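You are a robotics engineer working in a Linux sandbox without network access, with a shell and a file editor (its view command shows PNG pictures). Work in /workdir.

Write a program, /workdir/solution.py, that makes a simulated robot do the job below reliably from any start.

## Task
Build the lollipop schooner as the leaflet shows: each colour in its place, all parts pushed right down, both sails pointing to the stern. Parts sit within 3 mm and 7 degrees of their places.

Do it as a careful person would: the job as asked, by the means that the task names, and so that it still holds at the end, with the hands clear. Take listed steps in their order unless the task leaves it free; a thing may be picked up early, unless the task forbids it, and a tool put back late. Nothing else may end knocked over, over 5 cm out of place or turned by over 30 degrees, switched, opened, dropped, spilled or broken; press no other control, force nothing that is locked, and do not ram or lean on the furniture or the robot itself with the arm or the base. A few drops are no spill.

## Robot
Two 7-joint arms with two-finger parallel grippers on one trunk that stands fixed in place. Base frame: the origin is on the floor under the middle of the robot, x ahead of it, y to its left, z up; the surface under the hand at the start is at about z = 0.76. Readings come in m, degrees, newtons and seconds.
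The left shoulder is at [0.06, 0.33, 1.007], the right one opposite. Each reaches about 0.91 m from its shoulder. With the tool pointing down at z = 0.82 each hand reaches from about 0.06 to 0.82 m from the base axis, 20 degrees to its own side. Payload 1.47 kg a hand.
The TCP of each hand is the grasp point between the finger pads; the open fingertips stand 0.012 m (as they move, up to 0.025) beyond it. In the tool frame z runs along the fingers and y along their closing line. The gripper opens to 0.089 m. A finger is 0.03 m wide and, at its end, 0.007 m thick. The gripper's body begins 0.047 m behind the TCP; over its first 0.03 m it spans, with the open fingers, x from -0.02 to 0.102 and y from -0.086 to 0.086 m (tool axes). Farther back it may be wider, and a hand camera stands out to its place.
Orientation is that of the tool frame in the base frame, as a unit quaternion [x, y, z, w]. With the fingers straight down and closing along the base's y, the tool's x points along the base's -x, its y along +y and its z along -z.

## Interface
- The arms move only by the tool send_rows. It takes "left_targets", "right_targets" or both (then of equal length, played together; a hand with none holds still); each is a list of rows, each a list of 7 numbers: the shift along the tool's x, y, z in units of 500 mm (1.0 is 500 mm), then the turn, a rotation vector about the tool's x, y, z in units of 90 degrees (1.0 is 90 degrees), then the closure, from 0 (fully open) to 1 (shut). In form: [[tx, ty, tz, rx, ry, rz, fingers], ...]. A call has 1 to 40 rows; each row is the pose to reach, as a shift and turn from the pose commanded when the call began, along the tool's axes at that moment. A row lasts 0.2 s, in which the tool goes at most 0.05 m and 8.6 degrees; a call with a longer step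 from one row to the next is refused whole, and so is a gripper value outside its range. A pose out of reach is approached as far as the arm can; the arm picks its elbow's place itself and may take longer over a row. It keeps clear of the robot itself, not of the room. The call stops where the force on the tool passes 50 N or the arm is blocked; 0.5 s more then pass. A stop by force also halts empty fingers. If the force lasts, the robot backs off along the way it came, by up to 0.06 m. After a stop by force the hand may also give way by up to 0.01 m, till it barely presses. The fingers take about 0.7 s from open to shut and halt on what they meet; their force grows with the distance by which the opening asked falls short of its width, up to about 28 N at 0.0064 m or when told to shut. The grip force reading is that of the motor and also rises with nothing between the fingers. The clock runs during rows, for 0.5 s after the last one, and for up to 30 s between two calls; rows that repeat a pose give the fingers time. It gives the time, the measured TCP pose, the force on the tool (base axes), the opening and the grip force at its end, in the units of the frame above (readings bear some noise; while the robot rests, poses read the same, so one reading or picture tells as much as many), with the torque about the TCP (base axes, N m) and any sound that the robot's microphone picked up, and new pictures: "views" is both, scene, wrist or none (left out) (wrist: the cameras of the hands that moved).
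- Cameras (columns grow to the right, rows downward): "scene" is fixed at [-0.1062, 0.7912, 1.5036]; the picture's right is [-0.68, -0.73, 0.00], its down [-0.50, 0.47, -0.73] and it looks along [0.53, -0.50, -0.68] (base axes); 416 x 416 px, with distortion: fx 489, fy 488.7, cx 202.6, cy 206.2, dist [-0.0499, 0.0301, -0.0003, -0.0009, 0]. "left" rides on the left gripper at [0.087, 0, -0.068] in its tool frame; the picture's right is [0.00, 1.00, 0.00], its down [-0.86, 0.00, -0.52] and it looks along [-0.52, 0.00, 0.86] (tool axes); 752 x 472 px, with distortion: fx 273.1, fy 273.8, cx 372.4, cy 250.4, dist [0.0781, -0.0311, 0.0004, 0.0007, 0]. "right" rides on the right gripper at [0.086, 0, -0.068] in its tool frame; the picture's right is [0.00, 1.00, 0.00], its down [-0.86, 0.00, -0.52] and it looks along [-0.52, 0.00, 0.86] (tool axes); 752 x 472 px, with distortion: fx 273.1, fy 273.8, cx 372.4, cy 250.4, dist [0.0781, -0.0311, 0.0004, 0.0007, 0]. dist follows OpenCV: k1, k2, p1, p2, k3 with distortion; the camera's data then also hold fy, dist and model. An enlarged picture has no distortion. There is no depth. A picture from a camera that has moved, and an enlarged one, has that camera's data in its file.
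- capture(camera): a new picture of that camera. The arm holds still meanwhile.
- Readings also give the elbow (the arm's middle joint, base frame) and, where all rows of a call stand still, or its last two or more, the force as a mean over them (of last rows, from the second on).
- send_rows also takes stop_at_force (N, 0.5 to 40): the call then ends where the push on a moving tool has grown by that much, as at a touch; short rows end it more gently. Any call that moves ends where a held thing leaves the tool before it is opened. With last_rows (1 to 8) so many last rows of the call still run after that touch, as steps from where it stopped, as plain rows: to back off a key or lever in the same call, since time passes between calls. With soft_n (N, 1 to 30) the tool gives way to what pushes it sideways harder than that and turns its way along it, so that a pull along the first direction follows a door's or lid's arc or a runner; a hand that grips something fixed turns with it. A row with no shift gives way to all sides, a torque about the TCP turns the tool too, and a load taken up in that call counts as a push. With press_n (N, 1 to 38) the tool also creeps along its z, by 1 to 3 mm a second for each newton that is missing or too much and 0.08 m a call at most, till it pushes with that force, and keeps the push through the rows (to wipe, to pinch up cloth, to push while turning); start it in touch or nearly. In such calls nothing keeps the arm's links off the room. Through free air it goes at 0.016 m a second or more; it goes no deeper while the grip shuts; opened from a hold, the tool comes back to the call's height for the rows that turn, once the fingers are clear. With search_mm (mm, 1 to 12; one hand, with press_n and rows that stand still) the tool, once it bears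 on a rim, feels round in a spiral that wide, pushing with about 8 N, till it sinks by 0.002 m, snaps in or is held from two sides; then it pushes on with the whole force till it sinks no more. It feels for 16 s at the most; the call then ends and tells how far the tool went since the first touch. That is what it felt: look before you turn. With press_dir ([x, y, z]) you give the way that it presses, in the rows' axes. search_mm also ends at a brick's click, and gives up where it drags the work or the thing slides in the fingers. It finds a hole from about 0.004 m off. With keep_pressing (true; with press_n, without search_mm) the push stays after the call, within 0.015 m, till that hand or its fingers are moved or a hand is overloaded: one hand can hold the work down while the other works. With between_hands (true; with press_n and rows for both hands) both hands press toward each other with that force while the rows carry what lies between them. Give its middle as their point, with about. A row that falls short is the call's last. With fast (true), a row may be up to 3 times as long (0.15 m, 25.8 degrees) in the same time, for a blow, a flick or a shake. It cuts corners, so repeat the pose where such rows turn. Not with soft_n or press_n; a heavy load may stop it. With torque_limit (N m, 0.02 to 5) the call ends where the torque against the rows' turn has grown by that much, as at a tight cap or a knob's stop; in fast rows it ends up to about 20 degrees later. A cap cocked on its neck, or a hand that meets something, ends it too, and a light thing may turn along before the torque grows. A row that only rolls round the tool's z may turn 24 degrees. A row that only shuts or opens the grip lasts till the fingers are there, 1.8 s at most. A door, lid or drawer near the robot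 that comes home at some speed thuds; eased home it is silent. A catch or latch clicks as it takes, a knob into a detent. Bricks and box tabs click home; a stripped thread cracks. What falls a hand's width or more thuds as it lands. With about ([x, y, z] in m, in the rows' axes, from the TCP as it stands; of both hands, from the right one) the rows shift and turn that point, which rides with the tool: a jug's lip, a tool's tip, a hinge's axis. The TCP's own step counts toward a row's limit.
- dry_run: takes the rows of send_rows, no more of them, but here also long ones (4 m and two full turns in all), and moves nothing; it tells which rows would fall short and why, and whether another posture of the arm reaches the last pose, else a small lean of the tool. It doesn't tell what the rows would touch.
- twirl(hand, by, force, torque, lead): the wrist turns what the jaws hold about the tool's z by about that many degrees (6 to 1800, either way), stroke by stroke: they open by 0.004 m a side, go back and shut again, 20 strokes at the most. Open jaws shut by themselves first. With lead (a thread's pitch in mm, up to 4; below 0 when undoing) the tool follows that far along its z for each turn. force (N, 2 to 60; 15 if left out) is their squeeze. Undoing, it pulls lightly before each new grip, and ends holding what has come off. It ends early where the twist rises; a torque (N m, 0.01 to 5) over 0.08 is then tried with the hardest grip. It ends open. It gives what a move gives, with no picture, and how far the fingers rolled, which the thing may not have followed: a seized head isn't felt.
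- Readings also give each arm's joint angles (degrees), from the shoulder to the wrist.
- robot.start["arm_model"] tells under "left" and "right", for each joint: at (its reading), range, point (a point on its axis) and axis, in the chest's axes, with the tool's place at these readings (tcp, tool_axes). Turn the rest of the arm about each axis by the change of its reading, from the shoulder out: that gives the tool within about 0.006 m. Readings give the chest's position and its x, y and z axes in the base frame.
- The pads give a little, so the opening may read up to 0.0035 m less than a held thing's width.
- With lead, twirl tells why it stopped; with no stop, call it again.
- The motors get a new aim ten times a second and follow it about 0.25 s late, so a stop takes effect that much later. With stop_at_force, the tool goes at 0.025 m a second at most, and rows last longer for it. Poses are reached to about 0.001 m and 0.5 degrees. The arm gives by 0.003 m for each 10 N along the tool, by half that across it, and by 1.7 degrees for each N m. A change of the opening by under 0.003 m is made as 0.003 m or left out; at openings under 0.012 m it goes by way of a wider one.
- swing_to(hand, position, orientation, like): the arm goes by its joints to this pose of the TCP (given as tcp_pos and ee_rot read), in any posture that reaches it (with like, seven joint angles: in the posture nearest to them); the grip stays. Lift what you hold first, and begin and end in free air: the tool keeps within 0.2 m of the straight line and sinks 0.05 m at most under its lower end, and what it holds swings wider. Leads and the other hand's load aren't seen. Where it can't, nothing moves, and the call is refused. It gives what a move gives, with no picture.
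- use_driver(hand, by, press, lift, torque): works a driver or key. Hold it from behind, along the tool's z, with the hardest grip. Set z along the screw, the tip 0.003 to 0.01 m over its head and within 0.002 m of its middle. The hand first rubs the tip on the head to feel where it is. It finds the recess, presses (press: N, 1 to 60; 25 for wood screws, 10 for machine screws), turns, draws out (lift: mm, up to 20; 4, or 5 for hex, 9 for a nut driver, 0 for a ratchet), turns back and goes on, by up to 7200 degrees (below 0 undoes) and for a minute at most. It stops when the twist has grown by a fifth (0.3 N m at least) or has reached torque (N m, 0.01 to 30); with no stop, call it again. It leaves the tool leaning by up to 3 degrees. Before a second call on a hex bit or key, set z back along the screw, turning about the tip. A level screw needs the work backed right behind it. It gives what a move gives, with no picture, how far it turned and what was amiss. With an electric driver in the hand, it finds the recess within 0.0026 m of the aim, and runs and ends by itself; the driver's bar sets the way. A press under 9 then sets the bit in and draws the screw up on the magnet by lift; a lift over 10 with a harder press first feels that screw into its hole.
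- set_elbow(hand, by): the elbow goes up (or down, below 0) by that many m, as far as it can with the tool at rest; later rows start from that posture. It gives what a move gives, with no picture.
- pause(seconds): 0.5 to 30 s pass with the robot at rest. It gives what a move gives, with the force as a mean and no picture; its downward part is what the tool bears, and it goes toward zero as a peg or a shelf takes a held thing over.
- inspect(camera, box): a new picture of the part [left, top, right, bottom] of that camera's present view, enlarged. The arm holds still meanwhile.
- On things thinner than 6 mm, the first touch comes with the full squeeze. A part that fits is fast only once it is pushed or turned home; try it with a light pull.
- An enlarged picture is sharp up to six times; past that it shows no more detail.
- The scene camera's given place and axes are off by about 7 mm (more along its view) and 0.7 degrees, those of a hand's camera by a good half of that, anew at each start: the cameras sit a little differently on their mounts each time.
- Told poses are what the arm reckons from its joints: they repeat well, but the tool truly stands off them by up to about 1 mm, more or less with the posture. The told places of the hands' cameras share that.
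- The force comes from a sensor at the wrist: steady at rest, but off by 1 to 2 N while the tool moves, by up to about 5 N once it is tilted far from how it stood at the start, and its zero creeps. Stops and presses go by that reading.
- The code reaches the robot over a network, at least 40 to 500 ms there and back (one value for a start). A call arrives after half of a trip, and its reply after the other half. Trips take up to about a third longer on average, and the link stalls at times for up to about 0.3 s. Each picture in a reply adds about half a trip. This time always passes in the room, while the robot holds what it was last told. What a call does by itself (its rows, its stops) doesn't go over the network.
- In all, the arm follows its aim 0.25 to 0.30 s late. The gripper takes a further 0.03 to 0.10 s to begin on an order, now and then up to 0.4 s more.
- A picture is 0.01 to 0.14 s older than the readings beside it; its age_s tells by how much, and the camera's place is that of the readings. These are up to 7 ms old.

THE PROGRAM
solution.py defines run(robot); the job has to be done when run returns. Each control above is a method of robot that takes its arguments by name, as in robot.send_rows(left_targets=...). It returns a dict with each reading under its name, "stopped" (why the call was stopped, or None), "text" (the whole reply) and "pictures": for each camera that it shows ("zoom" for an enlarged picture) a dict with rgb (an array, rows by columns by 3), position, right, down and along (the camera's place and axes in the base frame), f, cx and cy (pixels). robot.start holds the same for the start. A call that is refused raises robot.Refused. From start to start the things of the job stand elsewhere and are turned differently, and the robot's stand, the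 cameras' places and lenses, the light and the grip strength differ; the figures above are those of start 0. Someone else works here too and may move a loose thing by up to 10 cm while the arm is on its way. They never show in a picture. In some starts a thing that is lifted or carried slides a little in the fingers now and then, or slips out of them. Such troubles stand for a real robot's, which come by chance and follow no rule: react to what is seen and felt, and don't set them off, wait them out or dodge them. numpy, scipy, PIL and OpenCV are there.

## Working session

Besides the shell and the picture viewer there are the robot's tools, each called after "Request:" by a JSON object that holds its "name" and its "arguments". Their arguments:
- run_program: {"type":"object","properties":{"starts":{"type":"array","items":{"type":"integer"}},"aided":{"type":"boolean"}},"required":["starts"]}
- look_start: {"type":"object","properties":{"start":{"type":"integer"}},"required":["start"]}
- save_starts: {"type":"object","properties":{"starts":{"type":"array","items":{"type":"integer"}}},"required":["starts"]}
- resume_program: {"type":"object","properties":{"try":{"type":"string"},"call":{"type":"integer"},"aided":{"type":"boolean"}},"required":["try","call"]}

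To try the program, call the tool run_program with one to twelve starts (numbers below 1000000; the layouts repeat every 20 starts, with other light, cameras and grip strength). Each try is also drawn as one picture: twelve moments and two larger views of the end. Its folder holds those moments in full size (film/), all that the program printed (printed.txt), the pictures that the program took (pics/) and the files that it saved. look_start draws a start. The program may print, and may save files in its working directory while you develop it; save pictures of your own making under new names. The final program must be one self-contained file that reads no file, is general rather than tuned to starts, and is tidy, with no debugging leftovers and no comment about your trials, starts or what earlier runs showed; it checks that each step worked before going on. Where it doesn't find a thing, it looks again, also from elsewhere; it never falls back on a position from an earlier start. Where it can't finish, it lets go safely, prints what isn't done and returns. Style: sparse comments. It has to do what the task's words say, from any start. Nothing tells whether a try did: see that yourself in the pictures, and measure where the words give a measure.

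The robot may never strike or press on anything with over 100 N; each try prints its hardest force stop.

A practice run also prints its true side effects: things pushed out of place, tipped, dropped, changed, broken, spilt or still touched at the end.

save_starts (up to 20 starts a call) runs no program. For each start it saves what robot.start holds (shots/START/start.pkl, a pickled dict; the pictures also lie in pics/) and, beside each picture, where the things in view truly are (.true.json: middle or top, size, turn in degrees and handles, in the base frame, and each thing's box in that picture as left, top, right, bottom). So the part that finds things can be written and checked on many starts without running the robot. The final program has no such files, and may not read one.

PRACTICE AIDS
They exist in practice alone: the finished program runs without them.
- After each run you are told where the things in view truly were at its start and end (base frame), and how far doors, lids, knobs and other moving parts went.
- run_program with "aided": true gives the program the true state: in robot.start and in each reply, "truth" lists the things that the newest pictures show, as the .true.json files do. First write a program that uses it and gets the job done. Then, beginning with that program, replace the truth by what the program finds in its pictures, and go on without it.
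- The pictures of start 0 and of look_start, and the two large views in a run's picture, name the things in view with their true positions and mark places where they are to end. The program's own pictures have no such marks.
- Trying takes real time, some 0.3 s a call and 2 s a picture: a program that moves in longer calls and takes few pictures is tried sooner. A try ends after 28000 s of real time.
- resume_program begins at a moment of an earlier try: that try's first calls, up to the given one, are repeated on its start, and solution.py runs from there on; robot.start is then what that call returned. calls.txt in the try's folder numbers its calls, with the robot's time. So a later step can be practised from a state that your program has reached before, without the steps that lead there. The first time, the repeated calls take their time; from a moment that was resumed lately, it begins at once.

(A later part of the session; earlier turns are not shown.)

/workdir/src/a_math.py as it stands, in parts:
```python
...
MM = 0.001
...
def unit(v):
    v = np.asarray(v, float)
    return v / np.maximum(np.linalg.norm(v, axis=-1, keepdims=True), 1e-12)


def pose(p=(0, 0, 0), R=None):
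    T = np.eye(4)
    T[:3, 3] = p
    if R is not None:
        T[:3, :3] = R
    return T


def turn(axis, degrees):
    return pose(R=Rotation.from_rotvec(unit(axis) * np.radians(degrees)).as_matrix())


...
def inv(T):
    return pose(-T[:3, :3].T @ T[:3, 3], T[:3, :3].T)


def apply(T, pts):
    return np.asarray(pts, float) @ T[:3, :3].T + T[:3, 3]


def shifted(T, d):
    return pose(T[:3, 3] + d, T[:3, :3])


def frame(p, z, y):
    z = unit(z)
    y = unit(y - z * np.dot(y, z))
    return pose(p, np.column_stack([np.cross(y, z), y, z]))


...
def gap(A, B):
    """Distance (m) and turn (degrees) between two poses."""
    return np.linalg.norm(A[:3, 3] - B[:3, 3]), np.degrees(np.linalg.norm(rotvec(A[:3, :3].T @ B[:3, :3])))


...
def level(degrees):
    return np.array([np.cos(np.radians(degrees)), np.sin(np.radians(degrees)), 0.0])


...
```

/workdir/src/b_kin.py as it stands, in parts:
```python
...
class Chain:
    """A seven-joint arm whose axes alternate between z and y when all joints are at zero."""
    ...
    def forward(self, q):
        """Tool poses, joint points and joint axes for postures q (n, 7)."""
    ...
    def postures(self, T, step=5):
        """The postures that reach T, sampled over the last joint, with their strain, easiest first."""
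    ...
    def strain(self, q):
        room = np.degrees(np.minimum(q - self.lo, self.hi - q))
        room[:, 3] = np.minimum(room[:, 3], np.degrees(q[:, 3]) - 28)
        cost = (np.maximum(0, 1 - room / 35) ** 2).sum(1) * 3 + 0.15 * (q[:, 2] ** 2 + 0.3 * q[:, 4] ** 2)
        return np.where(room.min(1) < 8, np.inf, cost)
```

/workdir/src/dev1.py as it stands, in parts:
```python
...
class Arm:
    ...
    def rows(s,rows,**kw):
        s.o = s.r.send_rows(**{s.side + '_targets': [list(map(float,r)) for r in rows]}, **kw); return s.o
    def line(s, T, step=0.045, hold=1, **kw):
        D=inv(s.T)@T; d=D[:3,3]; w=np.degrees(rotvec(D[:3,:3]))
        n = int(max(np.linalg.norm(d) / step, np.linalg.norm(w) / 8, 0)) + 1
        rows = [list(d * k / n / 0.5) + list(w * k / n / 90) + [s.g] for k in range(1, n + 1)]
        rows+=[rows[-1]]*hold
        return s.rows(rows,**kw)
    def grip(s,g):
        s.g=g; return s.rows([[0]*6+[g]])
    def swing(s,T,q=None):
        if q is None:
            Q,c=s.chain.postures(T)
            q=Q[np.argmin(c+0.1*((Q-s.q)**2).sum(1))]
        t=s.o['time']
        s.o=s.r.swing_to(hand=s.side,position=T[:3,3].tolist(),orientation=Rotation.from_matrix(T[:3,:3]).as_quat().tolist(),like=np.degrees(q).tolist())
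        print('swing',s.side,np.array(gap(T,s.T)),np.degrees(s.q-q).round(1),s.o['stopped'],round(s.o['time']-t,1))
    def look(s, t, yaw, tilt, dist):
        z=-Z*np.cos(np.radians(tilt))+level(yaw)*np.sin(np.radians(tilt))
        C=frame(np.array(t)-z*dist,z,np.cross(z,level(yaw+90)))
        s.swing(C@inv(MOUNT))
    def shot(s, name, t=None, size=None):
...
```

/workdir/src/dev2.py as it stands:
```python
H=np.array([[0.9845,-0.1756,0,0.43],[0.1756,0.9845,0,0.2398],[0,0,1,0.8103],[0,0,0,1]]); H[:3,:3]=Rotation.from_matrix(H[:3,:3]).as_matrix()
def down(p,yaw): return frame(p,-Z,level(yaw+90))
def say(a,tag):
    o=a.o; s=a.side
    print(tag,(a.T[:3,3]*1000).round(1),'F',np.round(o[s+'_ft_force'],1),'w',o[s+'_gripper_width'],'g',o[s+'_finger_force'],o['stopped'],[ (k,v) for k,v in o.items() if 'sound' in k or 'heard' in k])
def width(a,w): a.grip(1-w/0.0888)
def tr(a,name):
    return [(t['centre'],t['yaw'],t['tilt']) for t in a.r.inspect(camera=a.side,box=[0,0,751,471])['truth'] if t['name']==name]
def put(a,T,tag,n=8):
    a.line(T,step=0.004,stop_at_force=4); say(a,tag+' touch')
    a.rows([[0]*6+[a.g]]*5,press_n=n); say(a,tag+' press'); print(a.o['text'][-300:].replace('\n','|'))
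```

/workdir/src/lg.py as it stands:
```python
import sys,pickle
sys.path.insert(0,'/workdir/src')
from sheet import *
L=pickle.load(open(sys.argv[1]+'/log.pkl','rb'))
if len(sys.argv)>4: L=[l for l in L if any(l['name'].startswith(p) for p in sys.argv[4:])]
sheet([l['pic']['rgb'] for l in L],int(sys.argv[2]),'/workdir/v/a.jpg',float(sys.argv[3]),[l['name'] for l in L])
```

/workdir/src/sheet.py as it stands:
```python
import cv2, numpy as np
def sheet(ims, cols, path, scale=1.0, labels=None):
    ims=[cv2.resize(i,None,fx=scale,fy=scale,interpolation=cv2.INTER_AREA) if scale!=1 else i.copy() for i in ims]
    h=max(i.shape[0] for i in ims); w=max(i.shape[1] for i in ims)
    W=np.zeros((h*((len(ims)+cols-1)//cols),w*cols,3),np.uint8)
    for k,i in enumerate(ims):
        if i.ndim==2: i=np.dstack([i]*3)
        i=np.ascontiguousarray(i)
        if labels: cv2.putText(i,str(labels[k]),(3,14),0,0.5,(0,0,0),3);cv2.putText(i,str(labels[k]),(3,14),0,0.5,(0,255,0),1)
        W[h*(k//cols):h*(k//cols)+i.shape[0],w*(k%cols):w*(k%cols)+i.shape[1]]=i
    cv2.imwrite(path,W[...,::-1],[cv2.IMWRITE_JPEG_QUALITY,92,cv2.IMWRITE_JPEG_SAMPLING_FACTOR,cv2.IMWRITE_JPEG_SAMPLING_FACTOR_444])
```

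View /workdir/v/a.jpg

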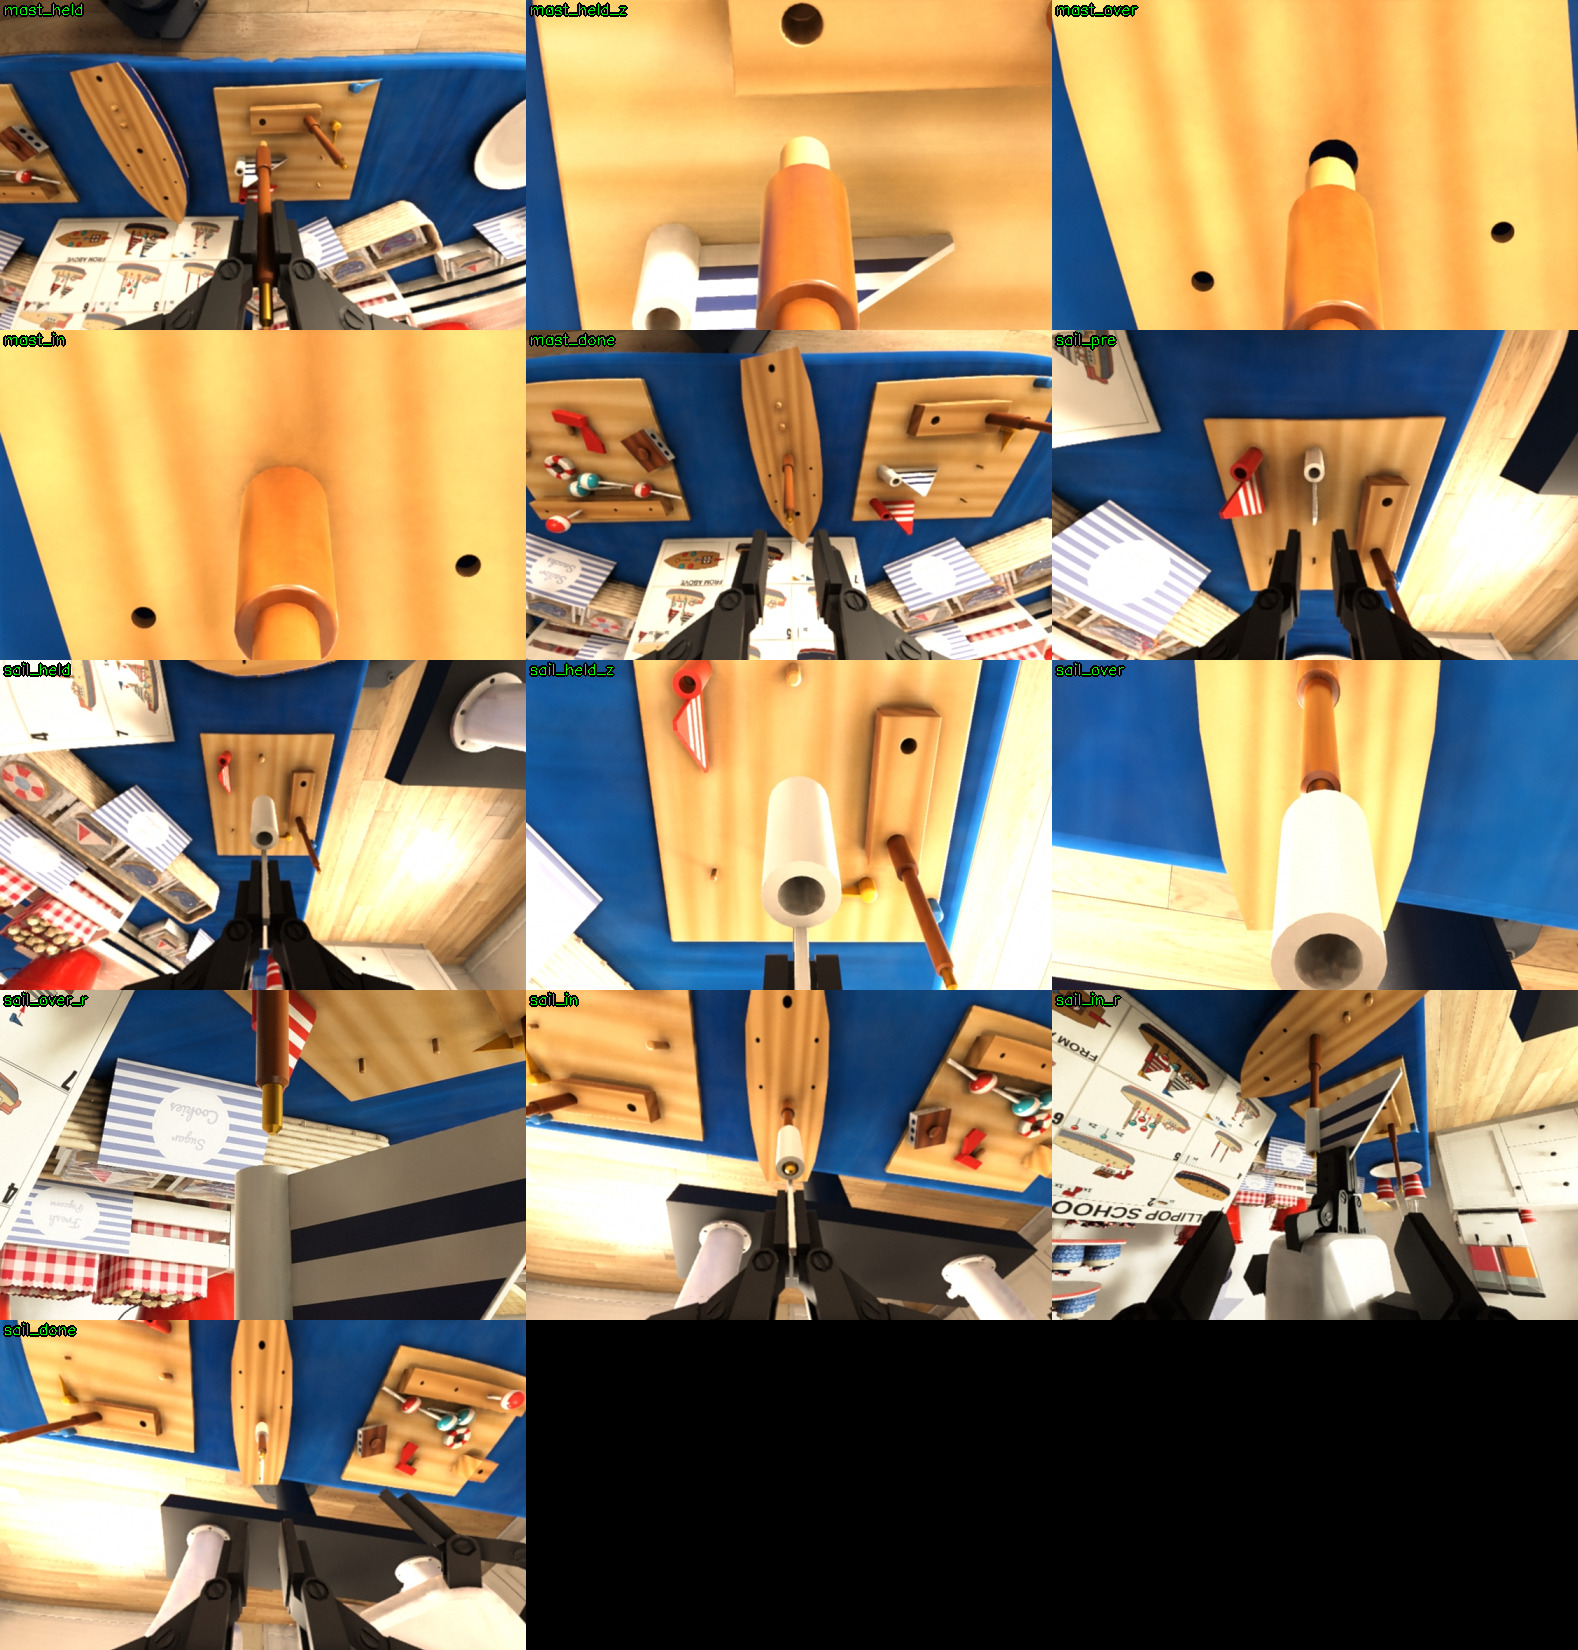

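```bash
cd /workdir; cat >> src/dev2.py <<'EOF'
def reach(w): return (np.sqrt(55**2-(w*1000/2-8.9)**2)-30)*MM
def G(tip,z,y,w): z=unit(z); return frame(np.array(tip)*MM-z*reach(w),z,y)
def back(T,d): return T@pose([0,0,-d])
def pick(a,T,w,tag,up=0.1):
    width(a,w); a.swing(shifted(back(T,0.04),Z*0.08)); a.line(back(T,0.04)); a.line(T,step=0.02,stop_at_force=6); say(a,tag+' at'); a.grip(1); say(a,tag+' grip'); a.line(shifted(a.T,Z*up))
def pass_over(A,B,O,g1,g2,w,w1,tag):
    A.swing(O@g1); width(B,w); B.swing(back(O@g2,0.08)); B.shot(tag+'_pre'); B.line(O@g2,step=0.02,stop_at_force=6); say(B,tag+' at')
    B.grip(1); say(B,tag+' B'); say(A,tag+' A'); B.shot(tag+'_both'); width(A,w1); A.line(back(A.T,0.08),step=0.02); say(A,tag+' away'); A.shot(tag+'_after'); B.shot(tag+'_held')
def seat(a,T,w,tag,depth):
    a.swing(shifted(T,Z*(depth+0.06))); a.line(shifted(T,Z*(depth+0.004)),step=0.02); a.shot(tag+'_over',apply(a.T,[0,0,0.04]),0.1)
    a.line(shifted(T,-Z*0.003),step=0.004,stop_at_force=4); say(a,tag+' touch'); print('   left',round((a.T[2,3]-T[2,3])*1000,1))
    d=(a.T[:3,:3].T@-Z).tolist()
    if a.T[2,3]-T[2,3]>0.003:
        a.rows([[0]*6+[a.g]]*5,press_n=8,press_dir=d,search_mm=4); say(a,tag+' search'); print('   left',round((a.T[2,3]-T[2,3])*1000,1),a.o['text'][:200].replace('\n','|'))
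    a.rows([[0]*6+[a.g]]*8,press_n=10,press_dir=d); say(a,tag+' press'); print('   left',round((a.T[2,3]-T[2,3])*1000,1))
    a.shot(tag+'_in',apply(a.T,[0,0,0.04]),0.1); width(a,w); a.line(back(a.T,0.06),step=0.02); a.line(shifted(a.T,Z*0.08)); a.shot(tag+'_done')
EOF
cat src/a_math.py src/b_kin.py src/dev1.py src/dev2.py > solution.py; cat >> solution.py <<'EOF'
def run(robot):
    L = Arm(robot, 'left'); R=Arm(robot,'right')
    parkL=down([0.3,0.5,1.1],0); parkR=down([0.3,-0.3,1.1],0)
    lz=level(165)*np.sin(np.radians(84))+Z*np.cos(np.radians(84)); O=frame([0,0,0],lz,np.cross(lz,level(-105)))
    O=shifted(O,np.array([0.401,-0.076,0.775])-apply(O,np.array([-14,0,-11])*MM))
    g1=G([-29,-1.0,-38],-Y,-X,0.024); print(g1[:3,0], apply(O@g1,[0,0,0.024]))
    if g1[2,0]>0: g1=g1@turn(Z,180)
    pick(R,O@g1,0.038,'rudder')
    g2=G([-6,0,2],-Z,Y,0.014)
    Oh=frame([0.42,0.05,1.0],unit([0,1,1]),unit([0,-1,1]))
    pass_over(R,L,Oh,g1,g2,0.03,0.04,'rud')
    R.swing(parkR)
    seat(L,H@pose([-0.11,0,0])@g2,0.028,'rud',0.038); L.swing(parkL)
    O=pose([0.425,0.023,0.769])@turn(Z,24); g=G([0,0,8],-Z,Y,0.042)
    pick(R,O@g,0.06,'cabin'); 
    R.swing(back(frame([0.4,0.0,1.0],unit([0,1,-0.3]),X),0.0)); L.swing(frame([0.4,0.22,0.9],unit([0,-1,-0.1]),-X)); L.shot('cabin_under'); L.swing(parkL)
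    seat(R,H@pose([-0.059,0,0])@g,0.056,'cabin',0.009)
    O=pose([0.456,-0.139,0.769])@turn(Z,0); g=G([0,0,2],-Z,Y,0.04)
    pick(R,O@g,0.054,'buoy'); seat(R,H@pose([-0.059,0,0.026])@g,0.054,'buoy',0.009)
    s=level(74); O=frame([0.4948,-0.016,0.782],-s,np.cross(Z,s))
    up=O[:3,:3].T@Z
    g1=G(np.array([0,0,-36])-up*8,-up,Y,0.004)
    if g1[2,0]>0: g1=g1@turn(Z,180)
    pick(R,O@g1,0.02,'lol')
    z2=-Z*np.cos(np.radians(25))+up*np.sin(np.radians(25))
    g2=G(z2*9,z2,Y,0.026)
    if g2[2,0]>0: g2=g2@turn(Z,180)
    want=frame([0.42,0.05,1.0],unit([0,1,-0.6]),X); Oh=want@inv(g1)
    if (Oh@g2)[1,2]>0: Oh=want@turn(Z,180)@inv(g1)
    print((Oh@g2)[:3,2])
    pass_over(R,L,Oh,g1,g2,0.042,0.02,'lol')
    R.swing(parkR)
    for a in (0,90,180,270):
        T=H@pose([0.022,0.033,0.047])@turn(Z,a)@g2
        if (H[:3,:3].T@T[:3,2])[1]<-0.3: break
    seat(L,T,0.04,'lol',0.018)
EOF
```

```text
(no output)
```

Request:
{"name": "run_program", "arguments": {"starts": [0], "aided": true}}

```text
start 0: the program crashed; ended at 61 s after 37 calls; force stops 0; side effects: boat cabin is still touched; picture: runs/008_start0/film.png
truly, at the start (base frame, m): boat hull middle [0.454, 0.245, 0.789], turned 10.0 degrees; mast middle [0.381, 0.524, 0.867], turned -88.0 degrees; red sail middle [0.529, 0.442, 0.817], turned -88.0 degrees; yellow pennant middle [0.411, 0.579, 0.779], turned -171.0 degrees; mast middle [0.383, 0.449, 0.867], turned -88.0 degrees; white sail middle [0.463, 0.449, 0.817], turned -88.0 degrees; blue pennant middle [0.332, 0.611, 0.779], turned -73.0 degrees; red lollipop middle [0.502, 0.009, 0.782], turned -16.0 degrees; teal lollipop middle [0.484, -0.072, 0.778], turned -14.0 degrees; teal lollipop middle [0.494, -0.095, 0.778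], turned 170.0 degrees; red lollipop middle [0.528, -0.125, 0.811], turned -89.0 degrees; white cabin middle [0.425, 0.023, 0.786], turned 24.0 degrees; small lifebuoy middle [0.456, -0.139, 0.775], turned 69.0 degrees; red rudder middle [0.401, -0.076, 0.775], turned -105.0 degrees; lollipop board middle [0.453, -0.096, 0.785], turned -89.0 degrees; rigging board middle [0.452, 0.507, 0.782], turned -88.0 degrees
truly, at the end (base frame, m): boat hull middle [0.454, 0.245, 0.789], turned 10.0 degrees; mast middle [0.381, 0.524, 0.867], turned -88.0 degrees; red sail middle [0.529, 0.442, 0.817], turned -88.0 degrees; yellow pennant middle [0.411, 0.579, 0.779], turned -171.0 degrees; mast middle [0.383, 0.449, 0.867], turned -88.0 degrees; white sail middle [0.463, 0.449, 0.817], turned -88.0 degrees; blue pennant middle [0.332, 0.611, 0.779], turned -73.0 degrees; red lollipop middle [0.502, 0.009, 0.782], turned -16.0 degrees; teal lollipop middle [0.484, -0.072, 0.778], turned -14.0 degrees; teal lollipop middle [0.494, -0.095, 0.778], turned 170.0 degrees; red lollipop middle [0.528, -0.125, 0.811], turned -89.0 degrees; white cabin middle [0.426, 0.023, 0.887], turned 23.0 degrees; small lifebuoy middle [0.456, -0.139, 0.775], turned 69.0 degrees; red rudder middle [0.307, 0.219, 0.799], turned 10.0 degrees; lollipop board middle [0.453, -0.096, 0.785], turned -89.0 degrees; schooner leaflet middle [0.72, 0.18, 0.893], turned -90.0 degrees
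 F [-0.2  0.2 -0.1] w 0.0296 g 0.1 None []
rud B [ 425.8   69.4 1019.4] F [-0.2  0.1 -0.1] w 0.014 g 27.8 None []
rud A [448.7   6.7 990.3] F [0.3 0.2 0.1] w 0.024 g 28.1 None []
rud away [ 449.2  -50.7 1046.6] F [0.3 0.1 0.3] w 0.04 g 0.1 None []
swing right [0.0005 0.2807] [ 0.2  0.  -0.2  0.1  0.1 -0.1  0.2] None 2.4
swing left [0.0005 0.2748] [ 0.  -0.2  0.   0.  -0.  -0.1  0.2] None 8.4
rud touch [315.6 219.9 854.7] F [-0.6  0.9  0.4] w 0.014 g 27.8 stopped in row 8 (left hand): the force on the tool changed by as much as was asked; the commanded pose now lies on the row's line, as far along as the tool got []
   left 17.4
rud search [315.1 220.6 837. ] F [ 0.4 -0.2  0. ] w 0.014 g 27.5 stopped in row 5 (left hand): it sank and bears again, or is held from two sides; the commanded pose is now the measured one []
   left -0.3 time: 38.8|left_tcp_pos: [0.3151, 0.2206, 0.837]|left_ee_rot: [-0.084, 0.996, -0.002, 0.005]|left_ft_force: [0.4, -0.2, 0.0]|left_mean force: [-0.92, 1.0, 4.06]|left_moment: [-0.01, -0.02, 0.0]|left_g
rud press [315.6 220.3 836.9] F [-3.7  1.7 10.4] w 0.014 g 28.0 None []
   left -0.4
swing left [0.0001 0.1621] [-0.9 -0.2  0.5  0.   0.3 -0.1 -0.4] None 6.3
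swing right [0.0002 0.3244] [-0.2 -0.1  0.  -0.3 -0.1  0.5  0. ] None 2.0
cabin at [425.   22.8 800.5] F [0.1 0.2 0.1] w 0.06 g 0.0 None []
cabin grip [425.1  22.7 800.6] F [0.1 0.2 0.2] w 0.042 g 27.7 None []
Traceback (most recent call last):
  File "solution.py", line 280, in run
    R.swing(back(frame([0.4,0.0,1.0],unit([0,1,-0.3]),X),0.0)); L.swing(frame([0.4,0.22,0.9],unit([0,-1,-0.1]),-X)); L.shot('cabin_under'); L.swing(parkL)
    ~~~~~~~^^^^^^^^^^^^^^^^^^^^^^^^^^^^^^^^^^^^^^^^^^^^^^^^^^^
  File "solution.py", line 223, in swing
    s.o=s.r.swing_to(hand=s.side,position=T[:3,3].tolist(),orientation=Rotation.from_matrix(T[:3,:3]).as_quat().tolist(),like=np.degrees(q).tolist())
        ~~~~~~~~~~~~^^^^^^^^^^^^^^^^^^^^^^^^^^^^^^^^^^^^^^^^^^^^^^^^^^^^^^^^^^^^^^^^^^^^^^^^^^^^^^^^^^^^^^^^^^^^^^^^^^^^^^^^^^^^^^^^^^^^^^^^^^^^^^^^^
Refused: it found no way there; nothing moved
```

```bash
cd /workdir; python3 src/lg.py runs/008_start0 3 0.7; tail -4 runs/008_start0/calls.txt; head -12 runs/008_start0/printed.txt | cut -c1-200
```

```text
33 55.5 s send_rows
34 57.9 s send_rows
35 59.6 s send_rows
36 61.0 s send_rows
[ 0. -0.  1.] [ 0.4308 -0.0685  0.7721]
swing right [0.0003 0.2462] [ 3.   0.1 -3.2 -0.1  0.4  0.2 -0.4] None 4.3
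rudder at [433.4 -69.6 796.1] F [0.1 0.1 0.4] w 0.0376 g 0.0 None []
rudder grip [433.4 -69.6 796.1] F [0.3 0.1 0.6] w 0.024 g 27.9 None []
swing right [0.0006 0.1797] [ 9.4  0.1 -9.2  0.  -0.7 -0.3  0.5] None 2.0
swing left [0.0003 0.3332] [-1.3 -0.   1.2 -0.2  0.1  0.3  0.1] None 3.7
rud at [ 425.8   69.3 1019.4] F [-0.2  0.2 -0.1] w 0.0296 g 0.1 None []
rud B [ 425.8   69.4 1019.4] F [-0.2  0.1 -0.1] w 0.014 g 27.8 None []
rud A [448.7   6.7 990.3] F [0.3 0.2 0.1] w 0.024 g 28.1 None []
rud away [ 449.2  -50.7 1046.6] F [0.3 0.1 0.3] w 0.04 g 0.1 None []
swing right [0.0005 0.2807] [ 0.2  0.  -0.2  0.1  0.1 -0.1  0.2] None 2.4
swing left [0.0005 0.2748] [ 0.  -0.2  0.   0.  -0.  -0.1  0.2] None 8.4
```

View /workdir/v/a.jpg

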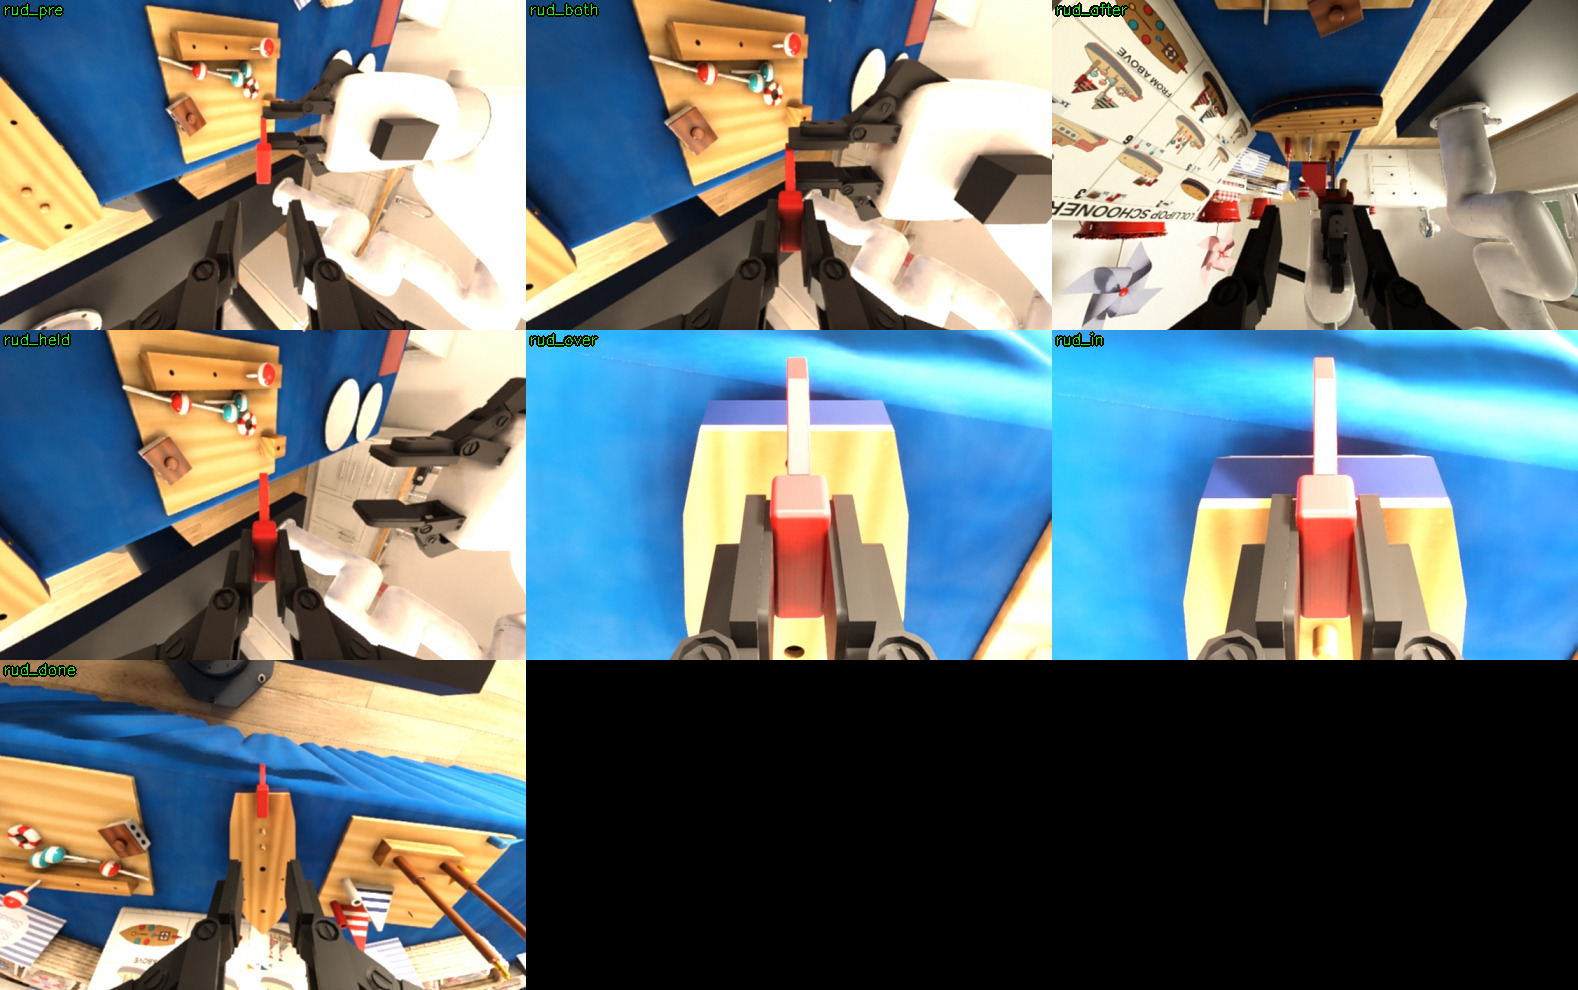

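```bash
cd /workdir; python3 - <<'EOF'
s=open('src/dev1.py').read()
s=s.replace("""        t=s.o['time']
        s.o=s.r.swing_to""","""        t=s.o['time']
        n=int(np.abs(q-s.q)[:6].max()/1.0)+1; q0=s.q
        for k in range(1,n):
            qk=q0+(q-q0)*k/n; Tk=s.chain.forward(qk)[0][0]
            s.o=s.r.swing_to(hand=s.side,position=Tk[:3,3].tolist(),orientation=Rotation.from_matrix(Tk[:3,:3]).as_quat().tolist(),like=np.degrees(qk).tolist())
            print(' via',Tk[:3,3].round(2),np.degrees(qk).round(),np.degrees(s.q-qk).round())
        s.o=s.r.swing_to""")
s=s.replace("print('swing',s.side,np.array(gap(T,s.T)),np.degrees(s.q-q).round(1),s.o['stopped'],round(s.o['time']-t,1))","if np.abs(s.q-q).max()>0.1 or s.o['stopped']: print('swing',s.side,np.array(gap(T,s.T)),np.degrees(q).round(),np.degrees(s.q-q).round(1),s.o['stopped'])")
s=s.replace("s.g=0.0\n","s.g=1.0 if S[side+'_finger_force']>10 else 1-S[side+'_gripper_width']/0.0888\n        s.g=float(np.clip(s.g,0,1))\n")
open('src/dev1.py','w').write(s)
s=open('solution.py').read()
run=s[s.index('def run(robot)'):]
a=run.index("    lz=level"); b=run.index("    R.swing(back(frame([0.4,0.0,1.0]")
run=run[:a]+"    g=G([0,0,8],-Z,Y,0.042)\n"+run[b:]
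open('/tmp/run.py','w').write(run)
EOF
cat src/a_math.py src/b_kin.py src/dev1.py src/dev2.py /tmp/run.py > solution.py
```

```text
(no output)
```

Request:
{"name": "resume_program", "arguments": {"try": "runs/008_start0", "call": 36, "aided": true}}

```text
start 0: the program crashed; ended at 63 s after 2 calls; force stops 0; side effects: boat cabin is still touched; picture: runs/009_start0/film.png
truly, at the start (base frame, m): boat hull middle [0.454, 0.245, 0.789], turned 10.0 degrees; mast middle [0.381, 0.524, 0.867], turned -88.0 degrees; red sail middle [0.529, 0.442, 0.817], turned -88.0 degrees; yellow pennant middle [0.411, 0.579, 0.779], turned -171.0 degrees; mast middle [0.383, 0.449, 0.867], turned -88.0 degrees; white sail middle [0.463, 0.449, 0.817], turned -88.0 degrees; blue pennant middle [0.332, 0.611, 0.779], turned -73.0 degrees; red lollipop middle [0.502, 0.009, 0.782], turned -16.0 degrees; teal lollipop middle [0.484, -0.072, 0.778], turned -14.0 degrees; teal lollipop middle [0.494, -0.095, 0.778], turned 170.0 degrees; red lollipop middle [0.528, -0.125, 0.811], turned -89.0 degrees; white cabin middle [0.425, 0.023, 0.786], turned 24.0 degrees; small lifebuoy middle [0.456, -0.139, 0.775], turned 69.0 degrees; red rudder middle [0.401, -0.076, 0.775], turned -105.0 degrees; lollipop board middle [0.453, -0.096, 0.785], turned -89.0 degrees; rigging board middle [0.452, 0.507, 0.782], turned -88.0 degrees
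truly, at the end (base frame, m): boat hull middle [0.454, 0.245, 0.789], turned 10.0 degrees; mast middle [0.381, 0.524, 0.867], turned -88.0 degrees; red sail middle [0.529, 0.442, 0.817], turned -88.0 degrees; yellow pennant middle [0.411, 0.579, 0.779], turned -171.0 degrees; mast middle [0.383, 0.449, 0.867], turned -88.0 degrees; white sail middle [0.463, 0.449, 0.817], turned -88.0 degrees; blue pennant middle [0.332, 0.611, 0.779], turned -73.0 degrees; red lollipop middle [0.502, 0.009, 0.782], turned -16.0 degrees; teal lollipop middle [0.484, -0.072, 0.778], turned -14.0 degrees; teal lollipop middle [0.494, -0.095, 0.778], turned 170.0 degrees; red lollipop middle [0.528, -0.125, 0.811], turned -89.0 degrees; white cabin middle [0.594, -0.093, 1.067], turned 85.0 degrees; small lifebuoy middle [0.456, -0.139, 0.775], turned 69.0 degrees; red rudder middle [0.307, 0.219, 0.799], turned 10.0 degrees; lollipop board middle [0.453, -0.096, 0.785], turned -89.0 degrees; striped menu card middle [0.677, -0.254, 0.799], turned -121.0 degrees
 via [ 0.59 -0.09  1.08] [-57. -24.  79. 117.   1.  34. 121.] [-1. -1.  0. -0.  1.  1. -1.]
Traceback (most recent call last):
  File "solution.py", line 275, in run
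    R.swing(back(frame([0.4,0.0,1.0],unit([0,1,-0.3]),X),0.0)); L.swing(frame([0.4,0.22,0.9],unit([0,-1,-0.1]),-X)); L.shot('cabin_under'); L.swing(parkL)
    ~~~~~~~^^^^^^^^^^^^^^^^^^^^^^^^^^^^^^^^^^^^^^^^^^^^^^^^^^^
  File "solution.py", line 227, in swing
    s.o=s.r.swing_to(hand=s.side,position=Tk[:3,3].tolist(),orientation=Rotation.from_matrix(Tk[:3,:3]).as_quat().tolist(),like=np.degrees(qk).tolist())
        ~~~~~~~~~~~~^^^^^^^^^^^^^^^^^^^^^^^^^^^^^^^^^^^^^^^^^^^^^^^^^^^^^^^^^^^^^^^^^^^^^^^^^^^^^^^^^^^^^^^^^^^^^^^^^^^^^^^^^^^^^^^^^^^^^^^^^^^^^^^^^^^^
Refused: it found no way there; nothing moved
```

```bash
cd /workdir; cat > /tmp/t.py <<'EOF'
exec(open('/workdir/src/tools.py').read())
S=pickle.load(open('shots/0/start.pkl','rb'))
print(S['arm_model']['right'])
ch=Chain(S['arm_model']['right'],pose(S['chest position'],np.array(S['chest axes']).T))
T=frame([0.4,0.0,1.0],unit([0,1,-0.3]),X)
Q,c=ch.postures(T)
for q,k in list(zip(Q,c))[:12]: print(np.degrees(q).round(),round(k,2))
print(ch.signs,ch.shoulder,ch.upper,ch.lower,ch.hand)
EOF
python3 /tmp/t.py; cat runs/009_start0/calls.txt | tail -3
```

```text
{'at': [31.94, 10.02, 9.51, 91.62, -1.69, 78.56, -138.36], 'range': [[-175.0, 175.0], [-116.0, 118.0], [-175.0, 175.0], [-3.0, 181.0], [-175.0, 175.0], [-95.0, 178.0], [-175.0, 175.0]], 'point': [[0.06, -0.33, 0.0], [0.06, -0.33, 0.0], [0.1033, -0.303, 0.2885], [0.142, -0.2687, 0.2795], [0.4058, -0.0371, 0.2871], [0.4058, -0.0371, 0.2871], [0.4626, 0.0133, 0.19]], 'axis': [[0.0, 0.0, 1.0], [-0.529, 0.8486, 0.0], [0.1477, 0.0921, 0.9847], [-0.6598, 0.7509, 0.0288], [0.7323, 0.6511, -0.1995], [-0.6645, 0.7473, -0.0002], [-0.0008, -0.0009, -1.0]], 'slides': [False, False, False, False, False, False, False], 'tcp': [0.4624, 0.0131, 0.0402], 'tool_axes': [[-1.0, 0.0001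, 0.0008], [0.0001, 1.0, -0.0009], [-0.0008, -0.0009, -1.0]]}
[ -37.   31.   53.  129. -103.  -49.   35.] 0.49
[ -49.  -23.   64.  144.  101.   83. -130.] 0.51
[  96.  -28.  -68.  144.   79.   38. -130.] 0.59
[ -46.   39.   64.  128. -111.  -41.   40.] 0.8
[ 131.   23. -116.  144.  101.   83. -130.] 0.94
[ -84.   28.  112.  144.   79.   38. -130.] 0.96
[ 104.  -41.  -72.  145.   68.   26. -125.] 0.96
[ -49.   44.   69.  127. -118.  -36.   45.] 1.02
[ 143.  -31. -127.  129. -103.  -49.   35.] 1.12
[ -64.  -45.   72.  145.  112.  104. -125.] 1.17
[ 107.  -48.  -73.  147.   60.   20. -120.] 1.2
[ -50.   48.   72.  126. -124.  -33.   50.] 1.21
[1. 1. 1. 1. 1. 1. 1.] [ 0.06 -0.33  1.01] [ 0.05 -0.    0.29] [-0.08  0.    0.34] [-0.08  0.    0.25]
35 59.6 s send_rows
36 61.0 s send_rows
37 63.0 s swing_to
```

```bash
cd /workdir; cat >> /tmp/t.py <<'EOF'
q1=np.radians([-57,-24,79,117,1,34,121]); qe=np.radians([-84,28,112,144,79,38,-130])
for qe in Q[[1,5]]:
  for t in np.linspace(0,1,9):
    q=q1+(qe-q1)*t; T,P,A=ch.forward(q); print(np.degrees(q).round(),T[0,:3,3],T[0,:3,2],T[0,:3,0],P[0,5])
EOF
python3 /tmp/t.py | tail -18
```

```text
[-57. -24.  79. 117.   1.  34. 121.] [ 0.59 -0.09  1.08] [ 0.64 -0.1  -0.77] [-0.08 -0.99  0.06] [ 0.37 -0.11  1.23]
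[-56. -24.  77. 120.  14.  40.  90.] [ 0.56 -0.11  1.03] [ 0.48 -0.05 -0.88] [ 0.25 -0.95  0.19] [ 0.37 -0.12  1.21]
[-55. -24.  75. 124.  26.  46.  58.] [ 0.52 -0.12  0.99] [ 0.32  0.05 -0.95] [ 0.6  -0.78  0.16] [ 0.37 -0.14  1.2 ]
[-54. -24.  73. 127.  39.  53.  27.] [ 0.49 -0.11  0.96] [ 0.17  0.19 -0.97] [ 0.87 -0.48  0.05] [ 0.37 -0.15  1.19]
[-53. -24.  71. 131.  51.  59.  -4.] [ 0.45 -0.09  0.94] [ 0.04  0.37 -0.93] [ 1.   -0.09  0.01] [ 0.37 -0.17  1.17]
[-52. -23.  69. 134.  64.  65. -36.] [ 0.43 -0.06  0.94] [-0.04  0.55 -0.83] [0.95 0.27 0.14] [ 0.36 -0.18  1.16]
[-51. -23.  67. 137.  76.  71. -67.] [ 0.41 -0.04  0.95] [-0.07  0.72 -0.69] [0.76 0.49 0.43] [ 0.36 -0.2   1.14]
[-50. -23.  66. 141.  89.  77. -99.] [ 0.4  -0.01  0.97] [-0.06  0.86 -0.5 ] [0.43 0.47 0.77] [ 0.35 -0.21  1.13]
[ -49.  -23.   64.  144.  101.   83. -130.] [ 0.4 -0.   1. ] [ 0.    0.96 -0.29] [0.   0.29 0.96] [ 0.34 -0.22  1.12]
[-57. -24.  79. 117.   1.  34. 121.] [ 0.59 -0.09  1.08] [ 0.64 -0.1  -0.77] [-0.08 -0.99  0.06] [ 0.37 -0.11  1.23]
[-60. -17.  83. 120.  11.  35.  90.] [ 0.57 -0.1   1.02] [ 0.49  0.03 -0.87] [ 0.3  -0.94  0.14] [ 0.39 -0.13  1.2 ]
[-64. -11.  87. 124.  20.  35.  58.] [ 0.55 -0.09  0.98] [ 0.34  0.18 -0.92] [ 0.66 -0.74  0.1 ] [ 0.39 -0.15  1.17]
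[-67.  -4.  92. 127.  30.  36.  27.] [ 0.52 -0.08  0.95] [ 0.22  0.35 -0.91] [ 0.91 -0.41  0.06] [ 0.39 -0.17  1.15]
[-70.   2.  96. 131.  40.  36.  -4.] [ 0.49 -0.06  0.93] [ 0.11  0.51 -0.85] [ 0.99 -0.04  0.11] [ 0.39 -0.18  1.14]
[-74.   9. 100. 134.  50.  37. -36.] [ 0.47 -0.04  0.93] [ 0.04  0.66 -0.75] [0.92 0.27 0.29] [ 0.38 -0.19  1.13]
[-77.  15. 104. 137.  59.  37. -67.] [ 0.44 -0.02  0.95] [-0.    0.79 -0.61] [0.7  0.43 0.56] [ 0.37 -0.2   1.12]
[-81.  22. 108. 141.  69.  38. -99.] [ 0.42 -0.01  0.97] [-0.01  0.89 -0.45] [0.39 0.42 0.82] [ 0.36 -0.21  1.12]
[ -84.   28.  112.  144.   79.   38. -130.] [ 0.4 -0.   1. ] [ 0.    0.96 -0.29] [0.   0.29 0.96] [ 0.34 -0.22  1.12]
```

```bash
cd /workdir; cat >> /tmp/t.py <<'EOF'
print()
qe=Q[0]
for t in np.linspace(-.5,1,7):
    q=q1+(qe-q1)*t; T,P,A=ch.forward(q); print(np.degrees(q).round(),T[0,:3,3],T[0,:3,2],T[0,:3,0],P[0,5])
EOF
python3 /tmp/t.py | tail -7
```

```text
[-67. -51.  92. 111.  53.  76. 164.] [0.42 0.02 0.9 ] [-0.   -0.01 -1.  ] [-0.91 -0.4   0.01] [0.35 0.01 1.15]
[-62. -38.  86. 114.  27.  55. 143.] [ 0.51 -0.05  1.  ] [ 0.36 -0.12 -0.93] [-0.59 -0.8  -0.12] [ 0.36 -0.04  1.2 ]
[-57. -24.  79. 117.   1.  34. 121.] [ 0.59 -0.09  1.08] [ 0.64 -0.1  -0.77] [-0.08 -0.99  0.06] [ 0.37 -0.11  1.23]
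[-52. -10.  72. 120. -25.  13. 100.] [ 0.63 -0.09  1.11] [ 0.8   0.08 -0.6 ] [ 0.39 -0.82  0.42] [ 0.4  -0.17  1.21]
[-47.   3.  66. 123. -51.  -8.  78.] [ 0.62 -0.06  1.1 ] [ 0.78  0.4  -0.49] [ 0.61 -0.31  0.72] [ 0.43 -0.21  1.17]
[-42.  17.  59. 126. -77. -29.  56.] [ 0.54 -0.01  1.05] [ 0.51  0.76 -0.41] [0.43 0.19 0.88] [ 0.44 -0.24  1.1 ]
[ -37.   31.   53.  129. -103.  -49.   35.] [ 0.4 -0.   1. ] [ 0.    0.96 -0.29] [0.   0.29 0.96] [ 0.44 -0.25  1.01]
```

View /workdir/runs/009_start0/film.png

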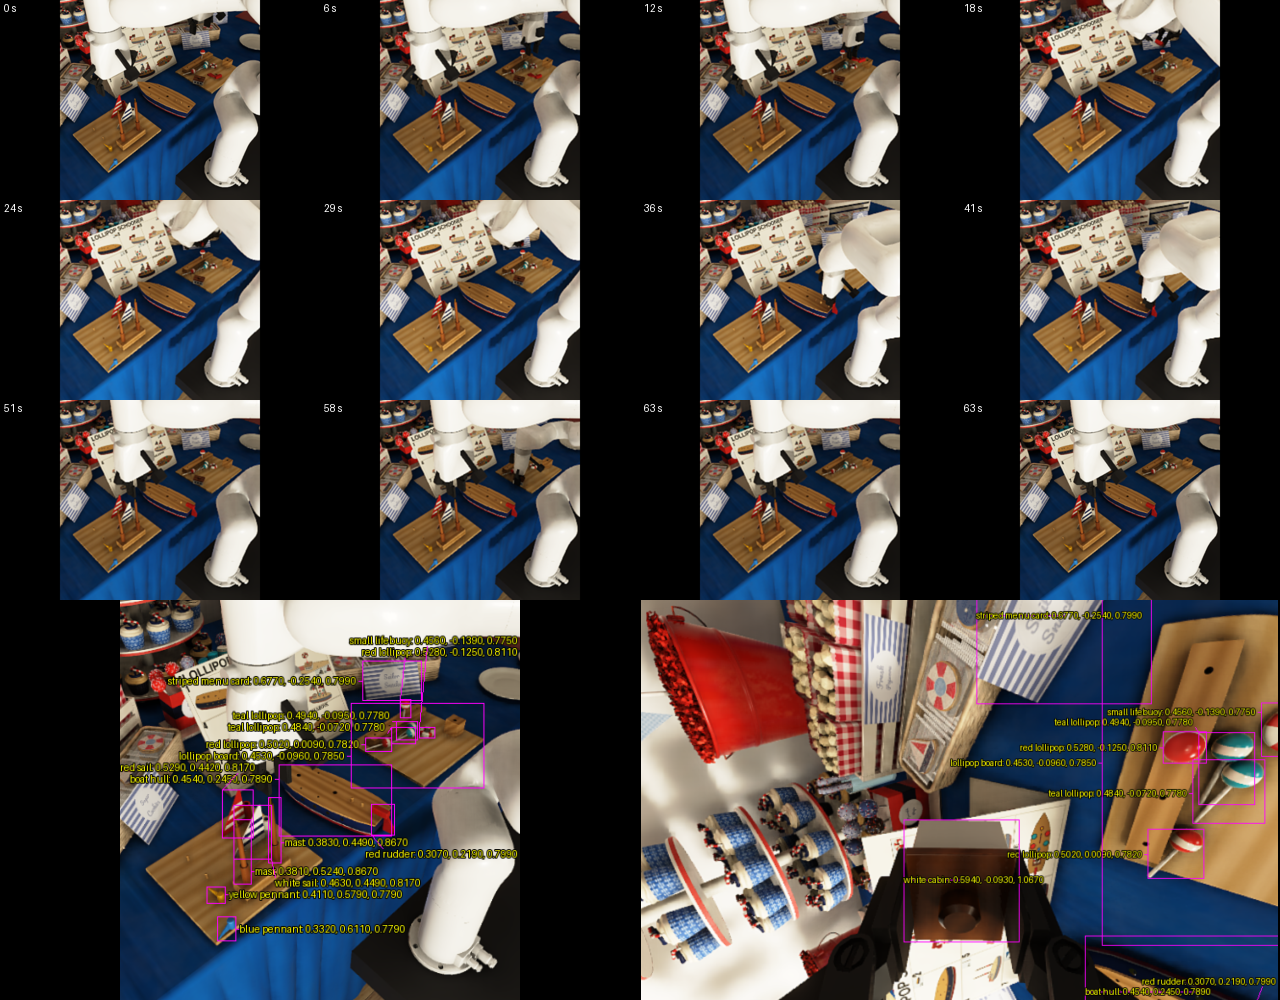

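```bash
cd /workdir; python3 - <<'EOF'
s=open('src/b_kin.py').read()
s=s.replace("""        room[:, 3] = np.minimum(room[:, 3], np.degrees(q[:, 3]) - 28)
""","""        room[:, [3, 5]] = np.minimum(room[:, [3, 5]], np.degrees(q[:, [3, 5]]) - [28, 5])
""")
open('src/b_kin.py','w').write(s)
EOF
cat src/a_math.py src/b_kin.py src/dev1.py src/dev2.py /tmp/run.py > solution.py
```

```text
(no output)
```

Request:
{"name": "resume_program", "arguments": {"try": "runs/008_start0", "call": 36, "aided": true}}

```text
start 0: the program crashed; ended at 61 s after 1 calls; force stops 0; side effects: boat cabin is still touched; picture: runs/010_start0/film.png
truly, at the start (base frame, m): boat hull middle [0.454, 0.245, 0.789], turned 10.0 degrees; mast middle [0.381, 0.524, 0.867], turned -88.0 degrees; red sail middle [0.529, 0.442, 0.817], turned -88.0 degrees; yellow pennant middle [0.411, 0.579, 0.779], turned -171.0 degrees; mast middle [0.383, 0.449, 0.867], turned -88.0 degrees; white sail middle [0.463, 0.449, 0.817], turned -88.0 degrees; blue pennant middle [0.332, 0.611, 0.779], turned -73.0 degrees; red lollipop middle [0.502, 0.009, 0.782], turned -16.0 degrees; teal lollipop middle [0.484, -0.072, 0.778], turned -14.0 degrees; teal lollipop middle [0.494, -0.095, 0.778], turned 170.0 degrees; red lollipop middle [0.528, -0.125, 0.811], turned -89.0 degrees; white cabin middle [0.425, 0.023, 0.786], turned 24.0 degrees; small lifebuoy middle [0.456, -0.139, 0.775], turned 69.0 degrees; red rudder middle [0.401, -0.076, 0.775], turned -105.0 degrees; lollipop board middle [0.453, -0.096, 0.785], turned -89.0 degrees; rigging board middle [0.452, 0.507, 0.782], turned -88.0 degrees
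truly, at the end (base frame, m): boat hull middle [0.454, 0.245, 0.789], turned 10.0 degrees; mast middle [0.381, 0.524, 0.867], turned -88.0 degrees; red sail middle [0.529, 0.442, 0.817], turned -88.0 degrees; yellow pennant middle [0.411, 0.579, 0.779], turned -171.0 degrees; mast middle [0.383, 0.449, 0.867], turned -88.0 degrees; white sail middle [0.463, 0.449, 0.817], turned -88.0 degrees; blue pennant middle [0.332, 0.611, 0.779], turned -73.0 degrees; red lollipop middle [0.502, 0.009, 0.782], turned -16.0 degrees; teal lollipop middle [0.484, -0.072, 0.778], turned -14.0 degrees; teal lollipop middle [0.494, -0.095, 0.778], turned 170.0 degrees; red lollipop middle [0.528, -0.125, 0.811], turned -89.0 degrees; white cabin middle [0.426, 0.023, 0.887], turned 23.0 degrees; small lifebuoy middle [0.456, -0.139, 0.775], turned 69.0 degrees; red rudder middle [0.307, 0.219, 0.799], turned 10.0 degrees; lollipop board middle [0.453, -0.096, 0.785], turned -89.0 degrees; schooner leaflet middle [0.72, 0.18, 0.893], turned -90.0 degrees
Traceback (most recent call last):
  File "solution.py", line 275, in run
    R.swing(back(frame([0.4,0.0,1.0],unit([0,1,-0.3]),X),0.0)); L.swing(frame([0.4,0.22,0.9],unit([0,-1,-0.1]),-X)); L.shot('cabin_under'); L.swing(parkL)
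    ~~~~~~~^^^^^^^^^^^^^^^^^^^^^^^^^^^^^^^^^^^^^^^^^^^^^^^^^^^
  File "solution.py", line 229, in swing
    s.o=s.r.swing_to(hand=s.side,position=T[:3,3].tolist(),orientation=Rotation.from_matrix(T[:3,:3]).as_quat().tolist(),like=np.degrees(q).tolist())
        ~~~~~~~~~~~~^^^^^^^^^^^^^^^^^^^^^^^^^^^^^^^^^^^^^^^^^^^^^^^^^^^^^^^^^^^^^^^^^^^^^^^^^^^^^^^^^^^^^^^^^^^^^^^^^^^^^^^^^^^^^^^^^^^^^^^^^^^^^^^^^
Refused: it found no way there; nothing moved
```

```bash
cd /workdir; cat src/a_math.py src/b_kin.py src/dev1.py src/dev2.py > solution.py; cat >> solution.py <<'EOF'
def run(robot):
    L = Arm(robot, 'left'); R=Arm(robot,'right'); rng=np.random.default_rng(1); D=[]
    L.swing(down([0.2,0.6,1.15],60))
    def go(a,q):
        T=a.chain.forward(q)[0][0]; q0=a.q; t=a.o['time']; a.o=robot.pause(seconds=0.5); t=a.o['time']
        try:
            a.o=robot.swing_to(hand=a.side,position=T[:3,3].tolist(),orientation=Rotation.from_matrix(T[:3,:3]).as_quat().tolist(),like=np.degrees(q).tolist()); ok=a.o['stopped'] or True
        except robot.Refused as e: ok=str(e)
        D.append((q0,q,a.q,ok,a.o['time']-t)); pickle.dump(D,open('sw.pkl','wb'))
    while len(D)<90:
        p=rng.uniform([0.28,-0.35,0.98],[0.52,0.1,1.12]); tilt=np.radians(rng.uniform(0,75)); z=-Z*np.cos(tilt)+level(rng.uniform(0,360))*np.sin(tilt)
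        T=frame(p,z,rng.normal(size=3)); Q,c=R.chain.postures(T)
        if len(Q) and c[0]<3: go(R,Q[np.argmin(c+0.1*((Q-R.q)**2).sum(1))])
    print(sum(d[3] is True for d in D))
EOF
```

```text
(no output)
```

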